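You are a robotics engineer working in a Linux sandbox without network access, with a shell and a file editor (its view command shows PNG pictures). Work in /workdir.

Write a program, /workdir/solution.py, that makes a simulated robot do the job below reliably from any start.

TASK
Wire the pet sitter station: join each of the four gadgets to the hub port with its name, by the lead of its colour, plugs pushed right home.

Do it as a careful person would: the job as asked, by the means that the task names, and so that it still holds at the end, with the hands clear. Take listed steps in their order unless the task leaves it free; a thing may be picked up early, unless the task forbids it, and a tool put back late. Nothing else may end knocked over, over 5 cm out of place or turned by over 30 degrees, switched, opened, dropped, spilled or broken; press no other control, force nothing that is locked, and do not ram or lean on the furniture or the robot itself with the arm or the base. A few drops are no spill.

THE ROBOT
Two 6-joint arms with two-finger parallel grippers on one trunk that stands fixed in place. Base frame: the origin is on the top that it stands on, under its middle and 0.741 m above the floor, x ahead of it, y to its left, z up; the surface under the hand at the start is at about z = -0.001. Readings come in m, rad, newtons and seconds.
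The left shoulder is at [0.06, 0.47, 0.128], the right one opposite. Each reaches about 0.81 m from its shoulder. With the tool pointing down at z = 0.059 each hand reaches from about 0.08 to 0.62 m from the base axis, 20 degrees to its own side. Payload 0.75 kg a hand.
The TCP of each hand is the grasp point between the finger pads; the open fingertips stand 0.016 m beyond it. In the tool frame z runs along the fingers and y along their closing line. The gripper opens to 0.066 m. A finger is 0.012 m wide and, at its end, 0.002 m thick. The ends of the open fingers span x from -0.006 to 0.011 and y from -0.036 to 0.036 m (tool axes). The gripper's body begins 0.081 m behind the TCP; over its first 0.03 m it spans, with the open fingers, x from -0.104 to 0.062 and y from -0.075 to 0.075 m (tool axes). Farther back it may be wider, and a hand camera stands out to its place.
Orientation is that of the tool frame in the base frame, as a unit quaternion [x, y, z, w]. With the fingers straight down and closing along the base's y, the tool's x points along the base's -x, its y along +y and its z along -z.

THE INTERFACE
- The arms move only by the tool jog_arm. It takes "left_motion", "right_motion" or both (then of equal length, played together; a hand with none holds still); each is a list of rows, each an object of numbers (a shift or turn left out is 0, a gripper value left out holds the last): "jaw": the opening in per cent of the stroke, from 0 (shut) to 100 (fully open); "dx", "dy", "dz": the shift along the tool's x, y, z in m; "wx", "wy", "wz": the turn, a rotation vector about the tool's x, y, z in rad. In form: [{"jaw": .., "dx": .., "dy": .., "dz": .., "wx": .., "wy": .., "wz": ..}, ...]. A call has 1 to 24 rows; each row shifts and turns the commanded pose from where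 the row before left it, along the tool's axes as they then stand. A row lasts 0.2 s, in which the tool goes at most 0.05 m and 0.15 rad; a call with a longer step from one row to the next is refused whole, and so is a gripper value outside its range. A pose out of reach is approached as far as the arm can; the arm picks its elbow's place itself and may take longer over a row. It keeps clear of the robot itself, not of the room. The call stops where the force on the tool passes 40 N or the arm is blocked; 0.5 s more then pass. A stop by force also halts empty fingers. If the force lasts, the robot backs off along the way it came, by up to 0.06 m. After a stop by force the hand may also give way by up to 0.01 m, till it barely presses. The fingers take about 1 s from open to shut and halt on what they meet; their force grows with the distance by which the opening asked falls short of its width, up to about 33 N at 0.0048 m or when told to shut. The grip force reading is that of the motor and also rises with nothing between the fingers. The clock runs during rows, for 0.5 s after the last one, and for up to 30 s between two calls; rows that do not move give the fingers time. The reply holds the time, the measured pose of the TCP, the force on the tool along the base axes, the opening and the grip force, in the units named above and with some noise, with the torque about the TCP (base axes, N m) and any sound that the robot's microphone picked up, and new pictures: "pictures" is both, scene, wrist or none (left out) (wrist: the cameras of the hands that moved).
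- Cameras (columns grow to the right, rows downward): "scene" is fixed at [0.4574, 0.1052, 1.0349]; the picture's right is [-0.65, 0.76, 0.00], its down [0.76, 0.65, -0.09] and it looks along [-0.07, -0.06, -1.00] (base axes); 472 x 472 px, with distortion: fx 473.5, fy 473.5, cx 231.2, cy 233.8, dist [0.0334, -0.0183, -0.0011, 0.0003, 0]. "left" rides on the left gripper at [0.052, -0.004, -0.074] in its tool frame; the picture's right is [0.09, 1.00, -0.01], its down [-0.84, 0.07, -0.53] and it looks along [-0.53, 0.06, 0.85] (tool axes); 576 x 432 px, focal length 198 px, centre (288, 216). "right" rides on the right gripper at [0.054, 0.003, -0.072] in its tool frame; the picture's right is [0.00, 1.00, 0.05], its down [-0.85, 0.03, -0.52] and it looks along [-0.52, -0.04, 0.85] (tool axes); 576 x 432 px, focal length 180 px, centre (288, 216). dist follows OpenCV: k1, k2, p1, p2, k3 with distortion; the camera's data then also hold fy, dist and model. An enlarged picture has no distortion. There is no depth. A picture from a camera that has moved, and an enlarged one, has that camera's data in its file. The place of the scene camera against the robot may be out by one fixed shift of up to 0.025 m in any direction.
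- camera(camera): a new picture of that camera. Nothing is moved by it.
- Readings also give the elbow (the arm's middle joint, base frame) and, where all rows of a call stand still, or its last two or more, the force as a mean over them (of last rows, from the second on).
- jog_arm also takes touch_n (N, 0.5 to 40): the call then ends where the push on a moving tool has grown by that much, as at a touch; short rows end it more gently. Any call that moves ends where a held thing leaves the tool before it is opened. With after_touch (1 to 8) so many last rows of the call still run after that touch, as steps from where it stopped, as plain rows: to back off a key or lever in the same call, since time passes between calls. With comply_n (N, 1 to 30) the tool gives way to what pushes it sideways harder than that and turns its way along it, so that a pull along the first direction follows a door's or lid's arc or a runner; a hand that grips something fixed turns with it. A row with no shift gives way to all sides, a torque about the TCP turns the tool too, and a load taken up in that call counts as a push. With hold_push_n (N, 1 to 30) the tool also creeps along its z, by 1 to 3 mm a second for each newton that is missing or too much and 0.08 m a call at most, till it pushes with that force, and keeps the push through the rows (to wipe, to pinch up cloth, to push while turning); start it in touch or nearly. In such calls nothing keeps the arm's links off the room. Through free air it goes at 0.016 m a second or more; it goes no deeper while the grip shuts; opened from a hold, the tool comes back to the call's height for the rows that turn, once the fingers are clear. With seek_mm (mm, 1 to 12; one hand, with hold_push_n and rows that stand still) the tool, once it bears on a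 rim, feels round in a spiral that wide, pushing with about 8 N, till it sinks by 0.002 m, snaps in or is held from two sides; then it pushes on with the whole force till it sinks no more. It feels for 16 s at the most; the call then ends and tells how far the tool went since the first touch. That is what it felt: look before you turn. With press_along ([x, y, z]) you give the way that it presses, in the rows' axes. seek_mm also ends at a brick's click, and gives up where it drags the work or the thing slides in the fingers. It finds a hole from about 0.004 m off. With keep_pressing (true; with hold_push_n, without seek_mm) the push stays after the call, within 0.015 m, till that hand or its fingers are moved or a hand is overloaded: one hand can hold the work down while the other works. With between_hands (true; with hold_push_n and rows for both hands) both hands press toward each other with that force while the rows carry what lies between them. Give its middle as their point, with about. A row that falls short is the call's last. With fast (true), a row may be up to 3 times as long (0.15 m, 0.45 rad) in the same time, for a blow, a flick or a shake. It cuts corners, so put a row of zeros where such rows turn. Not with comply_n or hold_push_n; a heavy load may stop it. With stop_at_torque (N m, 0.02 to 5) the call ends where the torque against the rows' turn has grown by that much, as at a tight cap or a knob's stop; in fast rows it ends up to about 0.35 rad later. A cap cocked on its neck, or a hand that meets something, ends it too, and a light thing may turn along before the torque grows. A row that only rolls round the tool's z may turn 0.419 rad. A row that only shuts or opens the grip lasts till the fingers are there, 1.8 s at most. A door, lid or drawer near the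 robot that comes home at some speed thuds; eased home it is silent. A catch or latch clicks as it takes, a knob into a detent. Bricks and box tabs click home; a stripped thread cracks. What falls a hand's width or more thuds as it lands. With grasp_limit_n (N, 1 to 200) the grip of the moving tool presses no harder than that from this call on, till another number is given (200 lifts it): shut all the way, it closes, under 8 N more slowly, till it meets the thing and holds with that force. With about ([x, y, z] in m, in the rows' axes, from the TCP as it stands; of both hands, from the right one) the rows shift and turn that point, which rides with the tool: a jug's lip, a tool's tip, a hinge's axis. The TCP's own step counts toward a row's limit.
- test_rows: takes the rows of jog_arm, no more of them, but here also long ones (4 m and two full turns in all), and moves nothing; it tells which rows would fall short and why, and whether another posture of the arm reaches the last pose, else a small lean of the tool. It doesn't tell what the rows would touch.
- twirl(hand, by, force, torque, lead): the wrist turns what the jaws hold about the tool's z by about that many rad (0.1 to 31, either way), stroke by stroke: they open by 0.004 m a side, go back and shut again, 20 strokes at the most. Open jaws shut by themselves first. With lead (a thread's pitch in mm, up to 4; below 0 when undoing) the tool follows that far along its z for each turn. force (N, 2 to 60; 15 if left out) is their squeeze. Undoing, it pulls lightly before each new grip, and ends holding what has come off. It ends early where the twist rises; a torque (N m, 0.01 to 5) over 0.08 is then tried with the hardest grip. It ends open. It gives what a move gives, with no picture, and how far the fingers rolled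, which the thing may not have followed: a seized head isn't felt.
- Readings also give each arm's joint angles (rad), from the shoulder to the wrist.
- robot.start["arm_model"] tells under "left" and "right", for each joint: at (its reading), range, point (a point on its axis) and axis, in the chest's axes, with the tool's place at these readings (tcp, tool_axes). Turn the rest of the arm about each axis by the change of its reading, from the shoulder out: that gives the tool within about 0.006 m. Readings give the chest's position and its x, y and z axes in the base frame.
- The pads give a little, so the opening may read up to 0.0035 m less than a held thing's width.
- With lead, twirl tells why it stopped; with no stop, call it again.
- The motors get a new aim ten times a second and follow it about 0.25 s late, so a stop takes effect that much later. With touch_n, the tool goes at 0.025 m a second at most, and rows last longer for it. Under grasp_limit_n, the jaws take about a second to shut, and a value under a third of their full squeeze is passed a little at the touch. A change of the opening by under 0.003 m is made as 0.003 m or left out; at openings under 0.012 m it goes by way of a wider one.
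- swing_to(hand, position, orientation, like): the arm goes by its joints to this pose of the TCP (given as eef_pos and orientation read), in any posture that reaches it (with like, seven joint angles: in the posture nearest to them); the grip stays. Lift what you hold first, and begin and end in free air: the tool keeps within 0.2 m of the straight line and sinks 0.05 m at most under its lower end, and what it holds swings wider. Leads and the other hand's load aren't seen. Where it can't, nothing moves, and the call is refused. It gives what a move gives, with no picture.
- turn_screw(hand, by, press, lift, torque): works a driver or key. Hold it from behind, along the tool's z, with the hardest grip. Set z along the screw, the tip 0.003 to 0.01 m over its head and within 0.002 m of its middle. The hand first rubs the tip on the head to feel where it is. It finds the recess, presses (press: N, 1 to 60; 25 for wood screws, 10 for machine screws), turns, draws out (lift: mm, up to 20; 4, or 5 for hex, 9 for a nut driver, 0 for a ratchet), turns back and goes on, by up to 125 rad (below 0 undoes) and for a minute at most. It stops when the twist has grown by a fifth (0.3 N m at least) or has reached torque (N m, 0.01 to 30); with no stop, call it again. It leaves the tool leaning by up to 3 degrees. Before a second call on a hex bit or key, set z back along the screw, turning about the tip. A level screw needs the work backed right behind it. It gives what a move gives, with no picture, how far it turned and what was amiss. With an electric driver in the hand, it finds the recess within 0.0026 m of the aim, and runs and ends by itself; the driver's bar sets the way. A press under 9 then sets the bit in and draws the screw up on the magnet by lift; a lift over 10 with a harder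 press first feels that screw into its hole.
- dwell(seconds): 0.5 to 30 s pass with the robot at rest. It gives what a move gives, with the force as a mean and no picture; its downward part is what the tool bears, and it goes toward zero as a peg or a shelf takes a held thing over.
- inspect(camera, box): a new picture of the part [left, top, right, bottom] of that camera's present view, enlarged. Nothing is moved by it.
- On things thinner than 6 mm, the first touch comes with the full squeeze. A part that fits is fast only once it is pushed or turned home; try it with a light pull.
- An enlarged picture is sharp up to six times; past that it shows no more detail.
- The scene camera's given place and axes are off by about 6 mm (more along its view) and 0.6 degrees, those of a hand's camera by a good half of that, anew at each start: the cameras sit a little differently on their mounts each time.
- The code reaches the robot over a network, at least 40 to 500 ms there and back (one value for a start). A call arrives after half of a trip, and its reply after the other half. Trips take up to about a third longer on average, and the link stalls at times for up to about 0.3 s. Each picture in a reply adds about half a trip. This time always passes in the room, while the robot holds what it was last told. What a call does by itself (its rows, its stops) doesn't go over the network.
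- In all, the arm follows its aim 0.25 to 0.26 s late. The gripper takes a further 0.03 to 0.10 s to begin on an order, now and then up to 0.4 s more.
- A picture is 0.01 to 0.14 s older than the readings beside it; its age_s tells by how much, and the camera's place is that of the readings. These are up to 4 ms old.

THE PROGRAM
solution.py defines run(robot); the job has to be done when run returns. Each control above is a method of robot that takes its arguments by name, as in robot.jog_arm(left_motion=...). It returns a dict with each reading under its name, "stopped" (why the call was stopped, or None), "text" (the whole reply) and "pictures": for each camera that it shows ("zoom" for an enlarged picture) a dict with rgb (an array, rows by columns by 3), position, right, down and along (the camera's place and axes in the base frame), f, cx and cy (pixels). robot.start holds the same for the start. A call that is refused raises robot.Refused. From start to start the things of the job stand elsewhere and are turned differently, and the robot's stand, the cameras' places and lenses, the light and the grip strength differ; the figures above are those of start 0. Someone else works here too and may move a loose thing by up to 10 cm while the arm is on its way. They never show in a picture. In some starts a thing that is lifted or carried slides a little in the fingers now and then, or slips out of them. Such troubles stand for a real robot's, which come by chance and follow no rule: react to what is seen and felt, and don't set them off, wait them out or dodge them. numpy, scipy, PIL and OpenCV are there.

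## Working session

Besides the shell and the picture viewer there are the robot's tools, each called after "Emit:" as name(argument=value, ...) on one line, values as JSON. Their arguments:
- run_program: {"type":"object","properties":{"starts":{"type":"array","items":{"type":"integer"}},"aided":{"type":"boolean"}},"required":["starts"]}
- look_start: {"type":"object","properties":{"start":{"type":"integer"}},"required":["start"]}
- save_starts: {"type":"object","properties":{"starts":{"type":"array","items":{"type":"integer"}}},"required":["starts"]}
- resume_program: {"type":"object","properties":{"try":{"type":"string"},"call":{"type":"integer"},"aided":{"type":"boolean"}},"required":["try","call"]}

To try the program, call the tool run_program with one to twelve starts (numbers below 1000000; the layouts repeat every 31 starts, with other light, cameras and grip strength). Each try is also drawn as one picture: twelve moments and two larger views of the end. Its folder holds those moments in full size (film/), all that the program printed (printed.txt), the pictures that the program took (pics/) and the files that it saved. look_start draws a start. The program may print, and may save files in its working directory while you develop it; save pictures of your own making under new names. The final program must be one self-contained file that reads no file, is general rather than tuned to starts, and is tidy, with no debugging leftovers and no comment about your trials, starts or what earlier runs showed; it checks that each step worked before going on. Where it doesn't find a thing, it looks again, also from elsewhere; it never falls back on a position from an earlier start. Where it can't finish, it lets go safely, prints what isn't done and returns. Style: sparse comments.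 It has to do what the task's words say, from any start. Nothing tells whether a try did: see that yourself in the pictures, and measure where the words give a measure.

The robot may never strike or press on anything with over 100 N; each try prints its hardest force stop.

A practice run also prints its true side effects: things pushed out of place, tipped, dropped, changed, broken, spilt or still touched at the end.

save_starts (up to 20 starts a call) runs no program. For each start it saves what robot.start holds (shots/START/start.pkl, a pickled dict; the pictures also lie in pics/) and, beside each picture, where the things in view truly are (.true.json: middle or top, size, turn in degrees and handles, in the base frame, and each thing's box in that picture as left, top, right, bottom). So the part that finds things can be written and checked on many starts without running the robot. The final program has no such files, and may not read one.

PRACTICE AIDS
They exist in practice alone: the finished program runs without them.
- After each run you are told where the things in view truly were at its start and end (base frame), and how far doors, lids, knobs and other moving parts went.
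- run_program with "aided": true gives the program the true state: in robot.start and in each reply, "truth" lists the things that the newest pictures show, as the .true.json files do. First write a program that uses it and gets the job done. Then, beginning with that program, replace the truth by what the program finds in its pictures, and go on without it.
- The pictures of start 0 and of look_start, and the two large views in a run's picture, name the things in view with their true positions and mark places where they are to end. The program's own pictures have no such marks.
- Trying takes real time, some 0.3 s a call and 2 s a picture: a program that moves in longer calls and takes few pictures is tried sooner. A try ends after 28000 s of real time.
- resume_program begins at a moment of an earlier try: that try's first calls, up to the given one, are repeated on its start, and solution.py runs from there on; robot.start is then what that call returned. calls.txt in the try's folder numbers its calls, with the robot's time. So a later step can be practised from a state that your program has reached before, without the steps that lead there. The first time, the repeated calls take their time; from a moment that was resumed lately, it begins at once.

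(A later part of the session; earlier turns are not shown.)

```bash
cd /workdir && cat p/7job.py p/rec.py; cat mk lb lg
```

```text
# ---------------------------------------------------------------- the job

class Job:
    ROUNDS = 60
    HOLDING_FORCE = 28
    LOOKING_OPENING = 0.036

    def __init__(self, robot):
        self.scene = Scene(robot)
        self.hands = left, right = [Hand(robot, name) for name in SIDE]
        left.partner, right.partner = right, left
        self.planner = Planner(self.scene, self.hands)
        self.filled = self.scene.filled
        self.held = self.home = self.place = None
        self.lost = list(self.hands)

    def height(self, z):
        return self.scene.station[2, 3] + z

    def locate(self, hand, view, y, spread, within):
        """Set the hand's pose right by the marks on the station's face."""
        station = self.scene.station
        guess = inv(hand.pose @ hand.mount) @ station
        for index in self.filled:
            if (guess @ self.scene.port(index) @ shift(0.042))[2, 3] > 0.04:
                view.hide(guess @ self.scene.port(index), plug_parts(PORTS[index][0], self.scene.scale), view.focal / 80)
        seen, quality = fit_face(view, guess, self.scene.scale, y, spread, within)
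        mark(TS=seen, s=self.scene.scale); was = hand.pose  #DBG
        if quality > 0.65:
            hand.seen_at(station @ inv(seen) @ inv(hand.mount))
        say('#' * bool(quality > 0.65) + 'face %.2f' % quality, six(inv(was) @ hand.pose))  #DBG
        return quality > 0.65

    def take_bearings(self, hand):
        station = self.scene.station
        for y in np.array([0.22, 0.27, 0.16]) * -hand.side:
            hand.travel(station @ shift(0.08, y, 0.08) @ turn('x', np.pi), self.height(0.18), hand.STROKE)
            if self.locate(hand, hand.look(apply(station, box((0,), (y - 0.1, y + 0.1), (-0.04, 0.11)))), y, spread_of(12, 3), 35):
                say('bearings', hand.name, hand.offset / MM, six(hand.tilt)[3:])  #DBG
                return hand.park()
        raise Setback(f'the {hand.name} camera does not find the ports')

    def search(self):
        """Look with the hands' cameras for plugs that the scene camera does not show."""
        for hand in self.hands:
            for y in np.array([0.07, 0.25]) * -hand.side:
                if self.scene.missing():
                    hand.travel(self.scene.station @ shift(0.02, y, 0.16) @ turn('x', np.pi), self.height(0.18), hand.STROKE)
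                    view = hand.look()
                    view.pose = hand.pose @ hand.mount
                    for colour, hue in self.scene.colour_maps([view]).items():
                        self.scene.find_plugs([view], hue, colour)
                    snapshot(self); say('searched', hand.name, self.scene.missing())  #DBG
            hand.park()

    def slide_station(self, length, hand, tool, direction):
        tool, direction = self.scene.station @ tool, self.scene.station[:3, :3] @ direction
        say('== shove %d' % (length / MM), hand.name, direction)  #DBG
        hand.travel(shift(*-0.025 * direction) @ tool, self.height(0.18), 0)
        for _ in range(int(length / 0.01) + 12):
            error = tool[:3, 3] + (length - 0.002) * direction - hand.pose[:3, 3]
            say('#shove', error / MM, hand.force, (hand.aim - hand.angles)[0].round(3))  #DBG
            if error @ direction < 0.005:
                break
            hand.carry_on(0.4 * (error - direction * (error @ direction)) + direction * min(error @ direction, 0.01), 2)
        hand.relax()
        hand.move(shift(*-0.025 * direction) @ hand.pose, 0.008)

    def see_plug(self, step, plug, fitting, spread, within):
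        """Where the lying plug is, as the hand's camera sees it."""
        hand = step.hand
        view = hand.look(apply(plug, box((-15 - within, 45 + within), (-12 - within, 12 + within), (0,)) * MM))
        view.hide_other_leads(step.colour)
        camera = hand.pose @ hand.mount
        seen, quality = fitting(view, inv(camera) @ plug, self.scene.scale, step.colour, spread, within)
        mark(TP=seen, col=step.colour, s=self.scene.scale); d = six(inv(plug) @ camera @ seen); say('#' * bool(quality > 0.7 and abs(d).max() < 10) + 'plug %.2f' % quality, d.round())  #DBG
        if quality < 0.5:
            raise Setback(f'the {step.colour} plug is not where it was')
        return camera @ seen

    def see_held(self, step):
        """Check that the plug is in the fingers, and note how."""
        hand = step.hand
        view = hand.look(apply(hand.pose @ self.held, box((-22, 52), (-20, 20), (0,)) * MM))
        seen, quality = fit_tilted_plug(view, inv(hand.mount) @ self.held, self.scene.scale, step.colour,
                                        spread_of((4, 1, 2), (5, 6, 2)), 10, (0,))
        mark(TP=seen, col=step.colour, s=self.scene.scale); say('held %.2f' % quality, six(shift(-0.023) @ step.grip @ hand.mount @ seen @ shift(0.023)).round(), self.gripped)  #DBG
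        if quality < 0.5 or hand.opening < 0.008:
            raise Setback(f'the {step.colour} plug does not show in the fingers')
        self.held = hand.mount @ seen

    def pick(self, step):
        hand, plug = step.hand, self.scene.station @ step.plug
        grasp, width = step.take @ step.grip, WIDTH[step.colour] * MM * self.scene.scale
        along, opening = self.planner.way_in(step.plug, step.colour, grasp)
        hand.travel(shift(z=0.04) @ plug @ grasp, self.height(0.17), self.LOOKING_OPENING)
        located = self.locate(hand, hand.look(), step.plug[1, 3], spread_of(5, 2), 14)
        spread = spread_of((7, 7, 4 if located else 6), (4, 4, 6))
        seen = self.see_plug(step, plug, fit_tilted_plug, spread, 18)
        hand.move(shift(z=0.02) @ levelled(seen) @ grasp, 0.007)
        try:
            seen = self.see_plug(step, seen, fit_plug, spread_of(3, 4), 6)
        except Setback:
            seen = self.see_plug(step, plug, fit_tilted_plug, spread, 18)
        raised = levelled(seen)[2, 3] - plug[2, 3]
        plug = levelled(seen)
        hand.play([hand.aim], opening)
        hand.run_up(shift(z=0.016) @ plug @ shift(along) @ grasp, (0, 0, 0.008), 0.0015)
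        hand.carry_on((0, 0, (plug @ grasp - hand.pose)[2, 3]), 4)
        if along or abs(step.take[2, 1]) > 0.1:
            hand.jaws(width + 0.01)
        for _ in range(3):
            error = (inv(plug) @ hand.pose @ inv(grasp) @ shift(0.023))[:3, 3] - (0.023, 0, 0)
            say('#at', error / MM, hand.force)  #DBG
            if (abs(error) < (0.002, 0.003, 0.0015)).all():
                break
            hand.move(plug @ grasp, 0.005)
        hand.jaws(0)
        self.held = inv(step.grip)
        self.gripped = 'in %d/%d w%+.1f up%d%s' % (along / MM, opening / MM, (hand.opening - width) / MM, raised / MM, '' if located else '?') + str((error / MM).round())  #DBG
        if not -0.006 < hand.opening - width < 0.0015:
            hand.look(); say(self.gripped)  #DBG
            self.release(step)
            raise Setback(f'no clean grip on the {step.colour} plug')
        if abs(seen[2, 0]) > np.sin(8 * DEG):
            hand.move(shift(z=-max(raised, 0) - 0.004) @ plug @ grasp, 0.005)
        hand.move(shift(z=0.025) @ plug @ grasp, 0.008)
        self.see_held(step)

    def carry(self, step, goal):
        """Take the held plug there, low and in short stretches, stopping if its lead catches."""
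        hand, station = step.hand, self.scene.station
        height = self.planner.clear_height(inv(station) @ hand.pose, inv(station) @ goal)
        start, end = [shift(z=max(self.height(height) - T[2, 3], 0)) @ T for T in (hand.pose, goal)]
        count = int(norm((end - start)[:3, 3]) / 0.06) + 1
        trail = []  #DBG
        for stop in [blend(start, end, t) for t in np.linspace(0, 1, count + 1)] + [goal]:
            hand.move(stop)
            trail.append('%d/%d' % (norm((hand.pose - stop)[:3, 3]) / MM, norm(hand.force[:2])))  #DBG
            if hand.opening < 0.008:
                raise Setback(f'the {step.colour} plug slipped out')
            if norm((hand.pose - stop)[:3, 3]) > 0.022:
                raise Setback(f'the {step.colour} lead caught')
        say('#carry %d' % (height / MM), *trail)  #DBG

    def release(self, step):
        self.held = None
        step.hand.jaws(WIDTH[step.colour] * MM + 0.012)
        step.hand.move(shift(z=0.04) @ step.hand.pose, 0.01)

    def lay_down(self, step):
        hand, goal = step.hand, self.scene.station @ step.spot @ step.leave @ step.grip
        self.carry(step, shift(z=0.025) @ goal)
        self.locate(hand, hand.look(), step.spot[1, 3], spread_of(5, 2), 14)
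        hand.move(shift(z=0.012) @ goal, 0.006)
        hand.move(goal, 0.005)
        say('laid', six(inv(goal) @ hand.pose).round(), hand.force.round())  #DBG
        self.release(step)

    def steady_station(self, step):
        """The other hand presses the station down, or it would slide away from the plug."""
        hand = step.hand.partner
        goal = self.scene.station @ self.planner.hold(hand, self.scene.port(step.port) @ step.leave @ step.grip, step.port)
        hand.travel(shift(z=0.02) @ goal, self.height(0.18), 0)
        free = hand.force
        for _ in range(12):
            hand.carry_on((0, 0, -0.007), 1)
            if hand.force[2] - free[2] > 7:
                break
        else:
            raise Setback("the station's top is not where it was")
        self.press_down(hand)
        say('#held down', (hand.pose - goal)[:3, 3] / MM, hand.force)  #DBG

    def press_down(self, hand):
        for _ in range(3):
            if hand.force[2] < self.HOLDING_FORCE - 4:
                hand.play([hand.aim + hand.strain(0.8 * (hand.force - (0, 0, self.HOLDING_FORCE)))] * 3)

    def tip_of(self, step):
        return self.held @ shift(-TIP_LENGTH[step.colour] * MM * self.scene.scale)

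    def see_tip(self, step, within=6):
        """The pose of the held plug's tip in the port's frame, from one picture of both."""
        hand, scale, port = step.hand, self.scene.scale, self.scene.station @ self.scene.port(step.port)
        margin = 14 + within
        view = hand.look(np.vstack([apply(port, box((0,), (-margin, margin), (-margin, margin + 7)) * MM),
                                    apply(hand.pose @ self.held, box((0, 44), (-10, 10), (0,)) * MM)]))
        seen, quality = fit_tilted_plug(view, inv(hand.mount) @ self.held, scale, step.colour,
                                        spread_of((3, 1, 3), (2, 5, 2)), within, (0,))
        mark(TP=seen, col=step.colour, s=self.scene.scale); self.quality = quality  #DBG
        if quality < 0.45 or hand.opening < 0.008:
            raise Setback(f'the {step.colour} plug does not show in the fingers')
        self.held = hand.mount @ seen
        view.hide(seen, plug_parts(step.colour, scale), view.per_mm(seen, np.zeros(3)))
        if not self.locate(hand, view, PORTS[step.port][1] * MM * scale, spread_of(within / 3, (within / 8) ** 2), within + 2):
            raise Setback('the port does not show')
        return inv(port) @ hand.pose @ self.tip_of(step)

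    def facing(self, step, place, pitch=0, yaw=0):
        """The tool's pose that holds the plug straight, or so much askew, with its tip at a place in the port's frame."""
        tip = self.scene.port(step.port) @ shift(*place) @ turn('y', pitch) @ turn('z', yaw) @ step.leave
        return self.scene.station @ tip @ inv(self.tip_of(step))

    def line_up(self, step, aim):
        """Bring the tip just in front of the hole, aim (y, z) off its middle."""
        hand, axes = step.hand, self.scene.station[:3, :3]
        hand.move(self.facing(step, np.r_[0.009, aim]), 0.005)
        self.see_tip(step)
        for _ in range(4):
            hand.run_up(self.facing(step, np.r_[0.003, aim]), 0.006 * axes[:, 0], 0.0005)
            tip = self.see_tip(step)
            say('#line %.2f' % self.quality, six(tip), six(step.grip @ self.held))  #DBG
            if norm(tip[1:3, 3] - aim) < 0.0006:
                break
        say(' line%d %.2f' % (_, self.quality), six(tip), '%d' % (norm(to_wrist(hand.side, hand.read)) / MM))  #DBG
        return tip

    def push(self, step, tip):
        """Push ever harder, rocking the plug so that it cannot jam, till it snaps home. Returns whether it did."""
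        hand, axes = step.hand, self.scene.station[:3, :3]
        length = TIP_LENGTH[step.colour] * MM * self.scene.scale
        free, line = hand.force, hand.pose @ self.tip_of(step)
        hand.carry_on(-(tip[0, 3] + 0.004) * axes[:, 0], 4)
        tip, snapped = self.see_tip(step), False
        trail = ['%.1f,%.1f,%.1f' % tuple(tip[:3, 3] / MM)]  #DBG
        for force in (4, 7, 10, 13, 16, 19, 22, 25, 28, 31):
            drift = (hand.pose @ self.tip_of(step) - line)[:3, 3] @ axes
            wanted = free + axes @ np.r_[force, np.clip(1500 * drift[1:], -4, 4)]
            full, share = hand.lead_to(hand.aim + hand.strain(0.9 * (hand.force - wanted)))
            aims = [hand.angles + share * full] * 3
            if force > 7:
                rocking = np.array([(0, 0), (-2.5, 0), (-2.5, 1.5), (0, 1.5), (2.5, 0), (2.5, -1.5), (0, -1.5), (-1, 0), (0, 0)]) * DEG
                aims = [hand.onward(self.facing(step, tip[:3, 3], *askew), 1)[-1] + share * full for askew in rocking]
            heard = [hand.play([(hand.aim + aims[0]) / 2] + aims + aims[-1:] * 2).get('heard')]
            if share < 1 and 'snap' not in str(heard):
                heard.append(hand.play([hand.aim + (1 - share) * full, hand.aim, hand.aim]).get('heard'))
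            snapped |= 'snap' in str(heard)
            tip = self.see_tip(step)
            trail.append('%d%s:%.1f' % (force, 'p' * (len(heard) > 1), tip[0, 3] / MM) + '*' * snapped)  #DBG
            say('#push', force, six(tip), (hand.force - free) @ axes, '%.2f %.3f' % (share, full[0]), heard)  #DBG
            home = tip[0, 3] + length < (0.0025 if snapped else 0.0005 if force >= 25 else -1)
            if home or force >= 13 and tip[0, 3] > -0.002 or norm(tip[1:3, 3]) > 0.004:
                break
        say(' push', ' '.join(trail), home)  #DBG
        hand.relax()
        return home

    def plug_in(self, step):
        hand = step.hand
        tools = inv(self.scene.station) @ np.stack([self.facing(step, (x, 0, 0)) for x in (0.004, -TIP_LENGTH[step.colour] * MM)])
        if (self.planner.effort(hand, tools) + self.planner.crowding(tools, 0.018)).max() > 8:
            raise Setback(f'the {step.colour} plug sits askew in the fingers')
        self.carry(step, self.facing(step, (0.025, 0, 0.003)))
        self.see_tip(step, 14)
        self.steady_station(step)
        for aim in np.array([(0, 0), (0, -1), (0, 1), (0, 0)]) * MM:
            self.see_tip(step)
            if self.push(step, self.line_up(step, aim)):
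                self.filled.add(step.port)
                return self.release(step)
            self.withdraw(step)
        raise Setback(f'the {step.colour} plug does not go in')

    def withdraw(self, step):
        hand = step.hand
        for _ in range(5):
            gap = (inv(self.scene.station @ self.scene.port(step.port)) @ hand.pose @ self.tip_of(step))[:3, 3]
            if gap[0] > 0.004 or norm(gap[1:]) > 0.02:
                break
            if not np.array_equal(hand.partner.aim, hand.PARK):
                self.press_down(hand.partner)
            hand.carry_on((0.012 - gap[0]) * self.scene.station[:3, 0], 4)
            if _: say('withdraw', gap / MM)  #DBG

    def stand_clear(self, step=None):
        """Lay down a plug that is still held and take both hands away."""
        if self.held is not None:
            with suppress(Setback):
                if step.hand.opening > 0.005:
                    step.hand.relax()
                    self.withdraw(step)
                    self.lay_down(self.planner.resting_place(step, inv(self.scene.station) @ step.hand.pose @ self.held))
            if self.held is not None:
                with suppress(Setback):
                    self.release(step)
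        for hand in (step.hand, step.hand.partner) if step else self.hands:
            for _ in range(3):
                with suppress(Setback):
                    hand.park()
                    break

    def work(self):
        self.stand_clear()
        idle = 0
        for _ in range(self.ROUNDS):
            step = None
            try:
                self.scene.survey()
                snapshot(self)  #DBG
                while self.lost:
                    self.take_bearings(self.lost[-1])
                    self.lost.pop()
                if self.home is None:
                    self.home, self.place = self.scene.station, self.planner.working_place()
                if len(self.filled) == len(PORTS):
                    self.place = self.home
                shove = self.planner.shove(self.place, 0.025 if 0 < len(self.filled) < len(PORTS) else 0.012)
                if shove:
                    self.slide_station(*shove)
                else:
                    self.search()
                    step = self.planner.next_step()
                    if step is None:
                        idle += 1
                        if len(self.filled) == len(PORTS) or idle > 2:
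                            break
                        continue
                    say('==', describe(step))  #DBG
                    self.pick(step)
                    if step.spot is None:
                        self.plug_in(step)
                    else:
                        self.lay_down(step)
            except Setback as setback:
                print(f'Trying again: {setback}.')
                say('!!', setback)  #DBG
                self.planner.setbacks += [step] if step else []
                if len(self.planner.setbacks) > MAXFAIL: break  #DBG
            self.stand_clear(step)

    def report(self):
        missing = [index for index in range(len(PORTS)) if index not in self.filled]
        for index in missing:
            colour, y = PORTS[index]
            print(f"Not done: the {colour} lead is not in the {'hub' if abs(y) < 100 else 'gadget'}'s {LABEL[colour][0]} port.")
        if not missing:
            print('All four leads are plugged in.')


def run(robot):
    robot = begin(robot)  #DBG
    job = Job(robot)
    robot.hands = job.hands  #DBG
    try:
        job.work()
    finally:
        robot.save()  #DBG
        job.report()
import pickle
np.set_printoptions(precision=1,suppress=True,linewidth=200)
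MAXFAIL=7
def six(T): return np.r_[T[:3,3]/MM,rotvec(T)/DEG].round(1)
class Rec:
    def __init__(s,robot): s.r=robot; s.start=robot.start; s.Refused=robot.Refused; s.log=[('start',{},robot.start,None)]; s.hands=[]; s.f=open('log.txt','w'); s.n=0
    def __getattr__(s,n):
        def f(**k):
            r=getattr(s.r,n)(**k); s.log.append((n,k,r,{h.name:dict(aim=h.aim.copy(),mount=h.mount,opening=h.opening,offset=h.offset.copy(),tilt=h.tilt) for h in s.hands}))
            if r.get('heard') and r['heard']!='snap': s.say('SOUND',r['heard'])
            return r
        return f
    def say(s,*a): print('%d'%(len(s.log)-1),*a,file=s.f,flush=True)
    def save(s):
        for n,k,r,_ in s.log[1:]:
            for p in r.get('pictures',{}).values(): p['jpg']=cv2.imencode('.jpg',p.pop('rgb')[...,::-1],[cv2.IMWRITE_JPEG_QUALITY,97])[1]
        pickle.dump(s.log,open('log.pkl','wb'))
def begin(robot):
    global REC; REC=Rec(robot); return REC
def say(*a): REC.say(*a)
def mark(**k): list(REC.log[-1][2]['pictures'].values())[0].update(k)
def describe(st):
    REC.step=st
    g=np.argmin(abs(Planner.GRIPS-st.grip).sum((1,2))); f=lambda T:''.join('%s%d'%(c,v) for c,v in zip('xz',six(T)[[3,5]]) if abs(v)>0.5)
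    REC.log[-1][2]['step']=dict(st._asdict(),hand=st.hand.name)
    return '%s%d (%d,%d,%d) '%(st.colour,st.port,*six(st.plug)[[0,1,5]])+'%s%s%d%s/%s'%(st.hand.name[0].upper(),'r' if Planner.REVERSE[g] else '',round(Planner.PITCH[g]/DEG),f(st.take),f(st.leave))+('' if st.spot is None else '>(%d,%d,%d)'%tuple(six(st.spot)[[0,1,5]]))
def snapshot(job):
    sc=job.scene; im=np.ascontiguousarray(sc.rgb[...,::-1].astype('u1'))
    for c,P in [(c,P) for c in COLOURS for P in sc.loose[c]]+[(PORTS[i][0],sc.port(i)) for i in job.filled]:
        for part in plug_parts(c,sc.scale): cv2.polylines(im,[cv2.convexHull((apply(P,part)[:,1::-1]*1000+(500,80)).round().astype('i4'))],True,(0,255,255),1)
    cv2.putText(im,str(len(REC.log)-1),(5,25),0,0.9,(255,255,255),2); cv2.imwrite('survey%02d.jpg'%REC.n,im); REC.n+=1
    mark(state=dict(station=sc.station.copy(),scale=sc.scale,camera=sc.camera,loose=dict(sc.loose),cables=dict(sc.cables),filled=set(job.filled),home=job.home,place=job.place))
    say('#survey q%.2f s%.3f'%(sc.q[0],sc.scale),six(sc.station),sc.scores[-4:])
#!/bin/bash
cd /workdir; cat p/[1-8]*.py p/rec.py > solution.py; python3 -c "import solution" && echo built
#!/bin/bash
# ./lb RUN [from to]: brief log
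./lg "$1" | awk -v a=${2:-0} -v b=${3:-99999} '$1=="##" || ($1>=a && $1<=b)' | grep -v -E " laid | face 0| bearings" | sed -E 's/ push [^ ]+ .* ([0-9p]+:[^ ]+ (True|False))/ push \1/; s/^[0-9]+ (held|line|push|plug|in |withdraw)/\1/' | tr '\n' ';' | sed -E 's/;([0-9]+ ==|##)/\n\1/g; s/ == / /g'; echo
#!/bin/bash
# ./lg [-a] RUN...  (-a: with the # lines)
F='^[0-9]* #'; if [ "$1" = -a ]; then F='^$'; shift; fi
for r in "$@"; do for d in /workdir/runs/$r; do echo "## ${d##*/}"; grep -v "$F" $d/log.txt | tr -s ' ' | sed 's/\[ /[/g; s/ \]/]/g; s/\. / /g; s/\.\]/]/g; s/-0 /0 /g'; done; done
```

```bash
cd /workdir && cat p/4scene.py p/5hand.py
```

```text
# ---------------------------------------------------------------- the work as the scene camera shows it

class Setback(Exception):
    """A step did not work."""


def plan_view(view, T, image, xs, ys, z):
    """What an image shows on a level plane: rows along xs, columns along ys."""
    grid = np.stack(np.broadcast_arrays(xs[:, None], ys[None], z), -1)
    return sample(image, view.pixels(T, grid))


class Scene:
    """Knows the station's pose and size; loose plugs and cables are given in the station's frame."""
    XS, YS = np.arange(-80, 300) * MM, np.arange(-500, 500) * MM

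    def __init__(self, robot):
        self.robot = robot
        self.lens = View(robot.start['pictures']['scene'])
        self.camera = self.lens.pose
        self.station, self.scale, self.calibrated = None, 0.97, False
        self.views, self.loose, self.cables, self.filled = [], {}, {}, set()

    def port(self, index):
        return shift(-0.7 * MM, PORTS[index][1] * MM * self.scale, PORT_Z * MM * self.scale)

    def zoom(self, box):
        return View(self.robot.inspect(camera='scene', box=[int(edge) for edge in box])['pictures']['zoom'])

    def tile(self, ys):
        uv = self.lens.pixels(inv(self.camera) @ self.station, box((-0.11, 0.26), ys, (0.03,)))
        side = min(np.ptp(uv, axis=0).max(), self.lens.size.min())
        low = np.clip((uv.min(0) + uv.max(0) - side) / 2, 0, self.lens.size - side)
        return self.zoom(np.r_[low, low + side])

    def drawing_order(self, T):
        eye = inv(T)[:2, 3] / MM
        return sorted(range(len(SOLIDS)), key=lambda i: (i > 0, -abs(SOLIDS[i][1] - eye[1]), SOLIDS[i][4]))

    def find_station(self):
        """A rough pose, from matching a drawing of the station to the whole view."""
        view = self.zoom((0, 0, *self.lens.size))
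        step, middle = 0.004, shift(0.35, 0.05, 0.004)

        def flat(rgb, frame, xs, ys):
            logs = np.log(cv2.GaussianBlur(rgb, (0, 0), 1.5) + 20)
            return plan_view(view, inv(self.camera) @ frame, 2.5 * logs - 1.5 * logs.mean(2, keepdims=True),
                             np.arange(*xs) * step, np.arange(*ys) * step, 0.06)

        matches = []
        scales = [self.scale] if self.calibrated else [0.91, 0.97, 1.03]
        for scale, yaw in itertools.product(scales, np.arange(-24, 25, 2) * DEG):
            frame = middle @ turn('z', yaw)
            T, parts = inv(self.camera) @ frame, station_parts(scale)
            drawing = np.full_like(view.rgb, BOARD_COLOUR)
            for i in self.drawing_order(T):
                drawing[view.cover(T, [parts[i]]) > 0] = SOLIDS[i][-1]
            score = cv2.matchTemplate(flat(view.rgb, frame, (-93, 76), (-155, 155)),
                                      flat(drawing, frame, (-23, 6), (-85, 85)), cv2.TM_CCOEFF_NORMED)
            place = (np.array(np.unravel_index(score.argmax(), score.shape)) - 70) * step
            matches.append((score.max(), frame @ shift(*place), scale))
        score, station, scale = max(matches, key=lambda match: match[0])
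        if score < 0.4:
            raise Setback('the station is not in view')
        self.station, self.scale = station, scale

    def station_outline(self, view, T, scale):
        parts, order = station_parts(scale), self.drawing_order(T)
        found = []
        for rank, i in enumerate(order):
            if SOLIDS[i][6] < 10:
                points, normals = view.silhouette(T, [parts[i]], 3)
                front = view.cover(T, [parts[j] for j in order[rank + 1:]], 3)
                seen = sample(front, view.pixels(T, points)) == 0
                found.append((points[seen], normals[seen]))
        return [np.vstack(column) for column in zip(*found)]

    def fit_station(self, least):
        """Refine the station's pose on its edges; until calibrated, also its size and the camera's lean."""
        spread = np.r_[0.02, 0.02, 0.05, np.array([0.05, 0.01]) * (not self.calibrated)]
        last = self.station

        def state(x):
            x = x * spread
            return inv(self.camera) @ last @ turn('x', x[4]), shift(x[0], x[1]) @ turn('z', x[2]), self.scale + x[3]

        x = np.zeros(5)
        images = [view.logarithm() for view in self.views]
        for reach in (16, 10, 6, 4, 3, 3):
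            (camera, station, scale), edges, weights, hits = state(x), [], [], []
            for view, image in zip(self.views, images):
                points, normals = self.station_outline(view, camera @ station, scale)
                uv = view.pixels(camera @ station, points)
                offset, strength = nearest_edges(image, uv, normals, reach)
                inside = (abs(uv - view.size / 2) < view.size / 2 - reach - 5).all(1)
                weights.append(inside * np.minimum(strength / 0.15, 1) ** 2)
                hits.append((weights[-1] * (abs(offset) < 2))[inside])
                edges.append((view, points / scale, uv + offset[:, None] * normals, normals))

            def residual(y):
                camera, station, scale = state(y)
                return np.concatenate([((view.pixels(camera @ station, points * scale) - uv) * normals).sum(1)
                                       for view, points, uv, normals in edges]) / (0.35 * reach)

            x = solve(residual, 0.3 * np.concatenate(weights), x)
        say('#fit %.2f' % np.concatenate(hits).mean()) if np.concatenate(hits).mean() < 0.8 else 0  #DBG
        if np.concatenate(hits).mean() < least:
            return False
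        camera, station, self.scale = state(x)
        self.camera, self.station = last @ inv(camera), last @ station
        self.q = np.concatenate(hits).mean(), x * spread  #DBG
        return True

    def calibrate(self):
        """The board's size is fixed, so how large it looks gives the camera's distance and the station's size."""
        T, ratios = inv(self.camera) @ self.station, np.arange(0.9, 1.1, 0.002)
        scores = np.zeros(len(ratios))
        for view in self.views:
            image = view.logarithm()
            for k, ratio in enumerate(ratios):
                rim = (rounded(*BOARD_SIZE, 12) + (120, 0)) * ratio + (SOLIDS[0][0] * self.scale, 0)
                points, normals = view.trace(T, [loft(2, (0, rim)) * MM], 4)
                uv = view.pixels(T, points)
                inside = (abs(uv - view.size / 2) < view.size / 2 - 6).all(1) & (points[:, 0] > 0)
                contrast = norm(sample(image, uv - 2 * normals) - sample(image, uv + 2 * normals), axis=1)
                scores[k] += np.sqrt(contrast[inside]).sum()
        ratio = ratios[np.convolve(scores, np.bartlett(9), 'same').argmax()]
        middle = self.camera[:3, 3] + (self.station[:3, 3] - self.camera[:3, 3]) / ratio
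        self.camera = shift(z=self.station[2, 3] - middle[2]) @ self.camera
        self.station[:2, 3] = middle[:2]
        self.scale, self.calibrated = self.scale / ratio, True

    def survey(self):
        """Find the station, the loose plugs and the cables, and check the plugs that are in."""
        for afresh, least in ((self.station is None, 0.8), (True, 0.62)):
            if afresh:
                self.find_station()
            self.views = [self.tile(ys) for ys in ((-0.47, -0.12), (-0.17, 0.17), (0.12, 0.47))]
            if self.fit_station(least):
                break
        else:
            raise Setback('the station does not show clearly')
        if not self.calibrated:
            self.calibrate()
        for view in self.views:
            view.pose = self.camera
        self.filled -= {index for index in self.filled if not self.shows_plug(index)}
        hues = self.colour_maps(self.views)
        for colour in COLOURS:
            self.loose[colour] = []
            self.find_plugs(self.views, hues[colour], colour)
            rows, columns = np.nonzero(hues[colour][::2, ::2] > 0.6)
            self.cables[colour] = np.c_[self.XS[2 * rows], self.YS[2 * columns]]

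    def missing(self, colours=COLOURS):
        """How many plugs are neither in nor found."""
        return sum(2 - len(self.loose[colour]) - sum(PORTS[i][0] == colour for i in self.filled) for colour in colours)

    def best_view(self, views, point):
        """The view that shows a point nearest its middle, and the station's pose in it."""
        return min(((view, inv(view.pose) @ self.station) for view in views),
                   key=lambda pair: abs(pair[0].pixels(pair[1], point) - pair[0].size / 2).max())

    def shows_plug(self, index):
        port = self.port(index)
        view, T = self.best_view(self.views, port[:3, 3])
        body = box(range(6, 28, 3), (-4, 0, 4), (0,))
        board = box(range(40, 200, 10), range(-60, 60, 10), (-PORT_Z,))
        body, board = [sample(view.rgb, view.pixels(T @ port, points * MM)) for points in (body, board)]
        if lead_colours(body, np.median(board, axis=0))[PORTS[index][0]].mean() < 0.5: say('EMPTY?', index, lead_colours(body, np.median(board, axis=0))[PORTS[index][0]].mean())  #DBG
        return lead_colours(body, np.median(board, axis=0))[PORTS[index][0]].mean() > 0.2

    def colour_maps(self, views):
        total, weight = 0, 1e-6
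        for view in views:
            T = inv(view.pose) @ self.station
            hidden = view.cover(T, station_parts(self.scale), 3)
            for index in self.filled:
                hidden |= view.cover(T @ self.port(index), plug_parts(PORTS[index][0], self.scale), 3)
            central = np.outer(*[np.bartlett(n) ** 2 for n in hidden.shape]).astype(np.float32)
            share = plan_view(view, T, central * view.free * (1 - hidden), self.XS, self.YS, 0.007)[..., None]
            total, weight = total + share * plan_view(view, T, view.rgb, self.XS, self.YS, 0.007), weight + share
        rgb, seen = total / weight, weight[..., 0] > 1e-4
        ground = np.median(rgb[110:300, 120:-120][seen[110:300, 120:-120]], axis=0)
        rgb[~seen] = ground
        self.rgb = rgb  #DBG
        return {colour: cv2.morphologyEx(hue, cv2.MORPH_TOPHAT, np.ones((41, 41)))
                for colour, hue in lead_colours(rgb, ground).items()}

    def find_plugs(self, views, hue, colour):
        """Add the missing plugs of this colour, as far as they show, to the loose ones."""
        wanted = self.missing([colour])
        dx, dy = np.mgrid[-20:21, -20:21] * 2 / self.scale
        small = cv2.blur(hue, (3, 3))[::2, ::2]
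        yaws, scores = np.arange(0, 360, 10) * DEG, []
        for yaw in yaws:
            x, y = dx * np.cos(yaw) + dy * np.sin(yaw) + 15, abs(dy * np.cos(yaw) - dx * np.sin(yaw))
            edge = np.interp(x, (-1, 0, 30, 31, 42, 50, 51), (-4, WIDTH[colour] / 2, WIDTH[colour] / 2, 4.2, 2.7, 2, 0))
            inner, outer = y < edge, (y > edge + 3) & (y < 18) & (x > -12) & (x < 46)
            scores.append(cv2.filter2D(small, -1, (inner / inner.sum() - outer / outer.sum()).astype(np.float32),
                                       borderType=cv2.BORDER_CONSTANT))
        scores, found = np.array(scores), []
        while wanted and len(found) < wanted + 2 and scores.max() > 0.42:
            k, row, column = np.unravel_index(scores.argmax(), scores.shape)
            guess = shift(self.XS[2 * row], self.YS[2 * column], 7 * MM * self.scale) @ turn('z', yaws[k]) @ shift(-0.015)
            view, T = self.best_view(views, guess[:3, 3])
            seen, quality = fit_plug(view, T @ guess, self.scale, colour, spread_of((3, 3, 0), (0, 0, 8)), 4)
            found.append((scores[k, row, column] + quality, inv(T) @ seen))
            scores[:, max(row - 6, 0):row + 7, max(column - 6, 0):column + 7] = 0
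        plugs = self.loose[colour]
        for score, plug in sorted(found, key=lambda item: -item[0]):
            middle = apply(plug, (0.015, 0, 0))
            apart = all((abs(apply(inv(other), middle) - (0.018, 0, 0)) > (0.028, 0.011, 1)).any() for other in plugs)
            if score > 1.05 and apart and self.missing([colour]):
                plugs.append(plug)
        self.scores = getattr(self, 'scores', []) + [sorted([round(float(f[0]), 2) for f in found])[::-1]]  #DBG


# ---------------------------------------------------------------- one arm with its camera

class Hand:
    """Poses are true ones: the readings, set right by what the hand's camera last saw."""
    STROKE = 0.066
    # Aimed farther than this beyond where it is, in m or in rad of its first joint, the arm counts as blocked.
    OVERSHOOT, OVERTURN = 0.074, 0.12
    STIFFNESS = np.array([81, 250, 250, 53, 82, 20])
    FRICTION = np.array([0.005, 0.014, 0.009, 0.005, 0.004, 0.004])
    SAG = np.array([0, -0.019, -0.009, 0, 0, 0])
    LAG = SAG + np.outer((-1, 1), FRICTION)
    PARK = np.array([-0.3, -0.4, 1.7, 0, 1.8, -2.2])

    def __init__(self, robot, name):
        self.robot, self.name, self.side = robot, name, SIDE[name]
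        self.note(robot.start)
        self.aim = joints(self.side, self.read)
        self.lag = self.LAG.copy()
        self.lens = View(robot.start['pictures'][name])
        self.given_mount = inv(self.read) @ self.lens.pose
        self.mount = fit_mount(self.lens, self.given_mount, self.opening)
        self.offset, self.tilt = np.zeros(3), np.eye(4)
        self.partner = None

    def note(self, reply):
        self.read = shift(*reply[self.name + '_eef_pos'])
        self.read[:3, :3] = Rotation.from_quat(reply[self.name + '_orientation']).as_matrix()
        self.force = np.array(reply.get(self.name + '_mean force', reply[self.name + '_wrist_force']))
        self.opening = reply[self.name + '_width']

    @property
    def angles(self):
        return joints(self.side, self.read)

    @property
    def pose(self):
        T = self.tilt @ self.read
        T[:3, 3] = self.read[:3, 3] + self.offset
        return T

    def seen_at(self, T):
        self.offset = T[:3, 3] - self.read[:3, 3]
        self.tilt = spin(rotvec(T @ inv(self.read)))

    def reading_for(self, T):
        R = inv(self.tilt) @ T
        R[..., :3, 3] = T[..., :3, 3] - self.offset
        return R

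    def angles_for(self, T):
        return joints(self.side, within_reach(self.side, self.reading_for(T)))

    @staticmethod
    def load(q):
        """The shoulder's sag and friction grow with the arm's reach."""
        return np.array([1, 2 * (UPPER_ARM * np.sin(q[1] + BEND) + FOREARM * np.sin(q[1] + q[2])), 1, 1, 1, 1]).clip(0.3)

    def present_lag(self):
        return np.clip((self.aim - self.angles) / self.load(self.angles), -0.06, 0.04)

    def play(self, aims, opening=None, **options):
        """Command these joint angles in turn, at least one row for each."""
        rows = []
        for aim in np.clip(aims, LOW, HIGH):
            for count in itertools.count(1):
                path = forward(self.side, np.linspace(self.aim, aim, count + 1))
                steps = inv(path[:-1]) @ path[1:]
                if norm(steps[:, :3, 3], axis=1).max() < 0.04 and norm(rotvec(steps), axis=1).max() < 0.145:
                    break
            for step in np.c_[steps[:, :3, 3], rotvec(steps)].tolist():
                rows.append(dict(zip(('dx', 'dy', 'dz', 'wx', 'wy', 'wz'), step)))
            self.aim = aim
        if opening is not None:
            rows[0]['jaw'] = float(np.clip(100 * opening / self.STROKE, 0, 100))
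        for i in range(0, len(rows), 24):
            reply = self.robot.jog_arm(**{self.name + '_motion': rows[i:i + 24]}, **options)
            self.note(reply)
            self.partner.note(reply)
            if reply['stopped'] or 'out of reach' in reply['text']:
                self.aim, self.partner.aim = self.angles, self.partner.angles
                raise Setback(f"{self.name} arm stopped: {reply['stopped'] or 'out of reach'}")
        return reply

    def follow(self, path, opening=None):
        """Take the joints along a path, each aimed ahead by what its friction holds it back."""
        at, aim, aims = self.angles, self.aim, []
        start, way = at, np.zeros(6, int)
        for q in path:
            moving = abs(q - at) > 0.0005
            way = np.where(moving, q > at, way)
            lag = self.lag[way, range(6)] * self.load(q)
            if not aims:
                aims.append(np.where(moving, at + lag, aim))
            aim, at = np.where(moving, q + lag, aim), np.where(moving, q, at)
            aims.append(aim)
        self.play(aims + [aim] * 2, opening)
        lag = self.present_lag()
        for j in np.flatnonzero((self.angles - start) * (2 * way - 1) > 0.002):
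            self.lag[way[j], j] += 0.5 * (lag[j] - self.lag[way[j], j])

    def line(self, start, goal, pace):
        step = inv(start) @ goal
        count = int(max(norm(step[:3, 3]) / pace, norm(rotvec(step)) / 0.12)) + 1
        path = np.array([self.angles_for(blend(start, goal, t)) for t in np.arange(1, count + 1) / count])
        path[::-1, 5] = np.unwrap(path[::-1, 5])
        return path

    def onward(self, goal, pace):
        """A straight line from here that does not roll the wrist the long way round."""
        path = self.line(self.pose, goal, pace)
        path[:, 5] = np.unwrap(np.r_[self.aim[5], path[:, 5]])[1:]
        return path

    def move(self, goal, pace=0.015, opening=None):
        self.follow(self.onward(goal, pace), opening)

    def travel(self, goal, height, opening=None):
        """Up to that height, across, and straight down to the goal."""
        def raised(T):
            return shift(z=max(height - T[2, 3], 0)) @ T
        up, down = self.onward(raised(self.pose), 0.02), self.line(raised(goal), goal, 0.018)
        across = np.linspace(up[-1], down[0], int(abs((down[0] - up[-1]) * (22, 15, 15, 8, 8, 8)).max()) + 2)
        self.follow(np.vstack([up, across, down]), opening)

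    def park(self):
        if not np.array_equal(self.aim, self.PARK):
            if abs(self.present_lag() - self.SAG).max() > 0.03:
                self.relax()
            self.follow(np.vstack([self.onward(shift(z=max(0.18 - self.pose[2, 3], 0)) @ self.pose, 0.025), self.PARK]))
            T = forward(self.side, self.PARK)
            # Rows are relative; one absolute move keeps the reckoned aim equal to the robot's own.
            with suppress(self.robot.Refused):
                self.note(self.robot.swing_to(hand=self.name, position=T[:3, 3].tolist(),
                                              orientation=Rotation.from_matrix(T[:3, :3]).as_quat().tolist(),
                                              like=np.insert(self.PARK, 2, 0).tolist()))
                self.aim, self.lag = self.PARK, self.LAG.copy()

    def run_up(self, goal, offset, tolerance):
        """Reach the goal from an offset with every joint sliding, which repeats closely enough to be trimmed."""
        q = self.onward(goal, 1)[-1]
        ahead = joints(self.side, shift(*-np.asarray(offset)) @ forward(self.side, q)) - q
        way = (ahead > 0).astype(int)
        sign = 2 * way - 1
        stroke = sign * np.maximum(abs(ahead) * min(0.03 / abs(ahead[:5]).max(), 1), 0.005).clip(max=0.03)
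        for _ in range(4):
            aim = q + self.lag[way, range(6)] * self.load(q)
            self.play([aim - stroke - 2.4 * sign * self.FRICTION] * 2 + [aim - t * stroke for t in (1, .6, .3, .1, 0, 0, 0)])
            self.lag[way, range(6)] = self.present_lag()
            say('#runup', six(self.pose)[:3] - six(goal)[:3], ((self.aim - self.angles) * 1000).round(), way)  #DBG
            if norm(np.cross(self.pose[:3, 3] - goal[:3, 3], offset)) < tolerance * norm(offset):
                break

    def carry_on(self, offset, rows):
        """Shift the tool without turning any joint back into its play."""
        lead, share = self.lead_to(self.aim + self.onward(shift(*offset) @ self.pose, 1)[-1] - self.angles)
        aim = self.angles + share * lead
        return self.play(list(np.linspace(self.aim, aim, rows + 1)[1:]) + [aim] * 2)

    def relax(self):
        self.play(np.linspace(self.aim, self.angles + self.SAG * self.load(self.angles), 5))

    def jaws(self, opening):
        self.play([self.aim] * 2, opening)

    def strain(self, force):
        """How far the soft joints must be aimed past their places for the tool to exert a force."""
        return jacobian(self.side, self.angles).T @ force / self.STIFFNESS

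    def lead_to(self, aim):
        """How far an aim lies ahead of the joints, within the first joint's strength, and the share of it that may last."""
        lead = aim - self.angles
        lead[0] = np.clip(lead[0], -self.OVERTURN, self.OVERTURN)
        overshoot = norm(forward(self.side, self.angles + lead)[:3, 3] - self.read[:3, 3])
        return lead, self.OVERSHOOT / max(overshoot, self.OVERSHOOT)

    def look(self, points=None):
        """A picture with the fingers masked; given points, one enlarged around them."""
        if points is None:
            view = View(self.robot.camera(camera=self.name)['pictures'][self.name])
        else:
            uv = self.lens.pixels(inv(self.pose @ self.mount), points)
            low = np.clip(uv.min(0), 0, self.lens.size - 40)
            high = np.clip(uv.max(0), low + 40, self.lens.size)
            view = View(self.robot.inspect(camera=self.name, box=np.r_[low, high].astype(int).tolist())['pictures']['zoom'])
        self.read = view.pose @ inv(self.given_mount)
        view.hide(inv(self.mount), finger_parts(self.opening), view.focal / 130 + 1)
        return view
```

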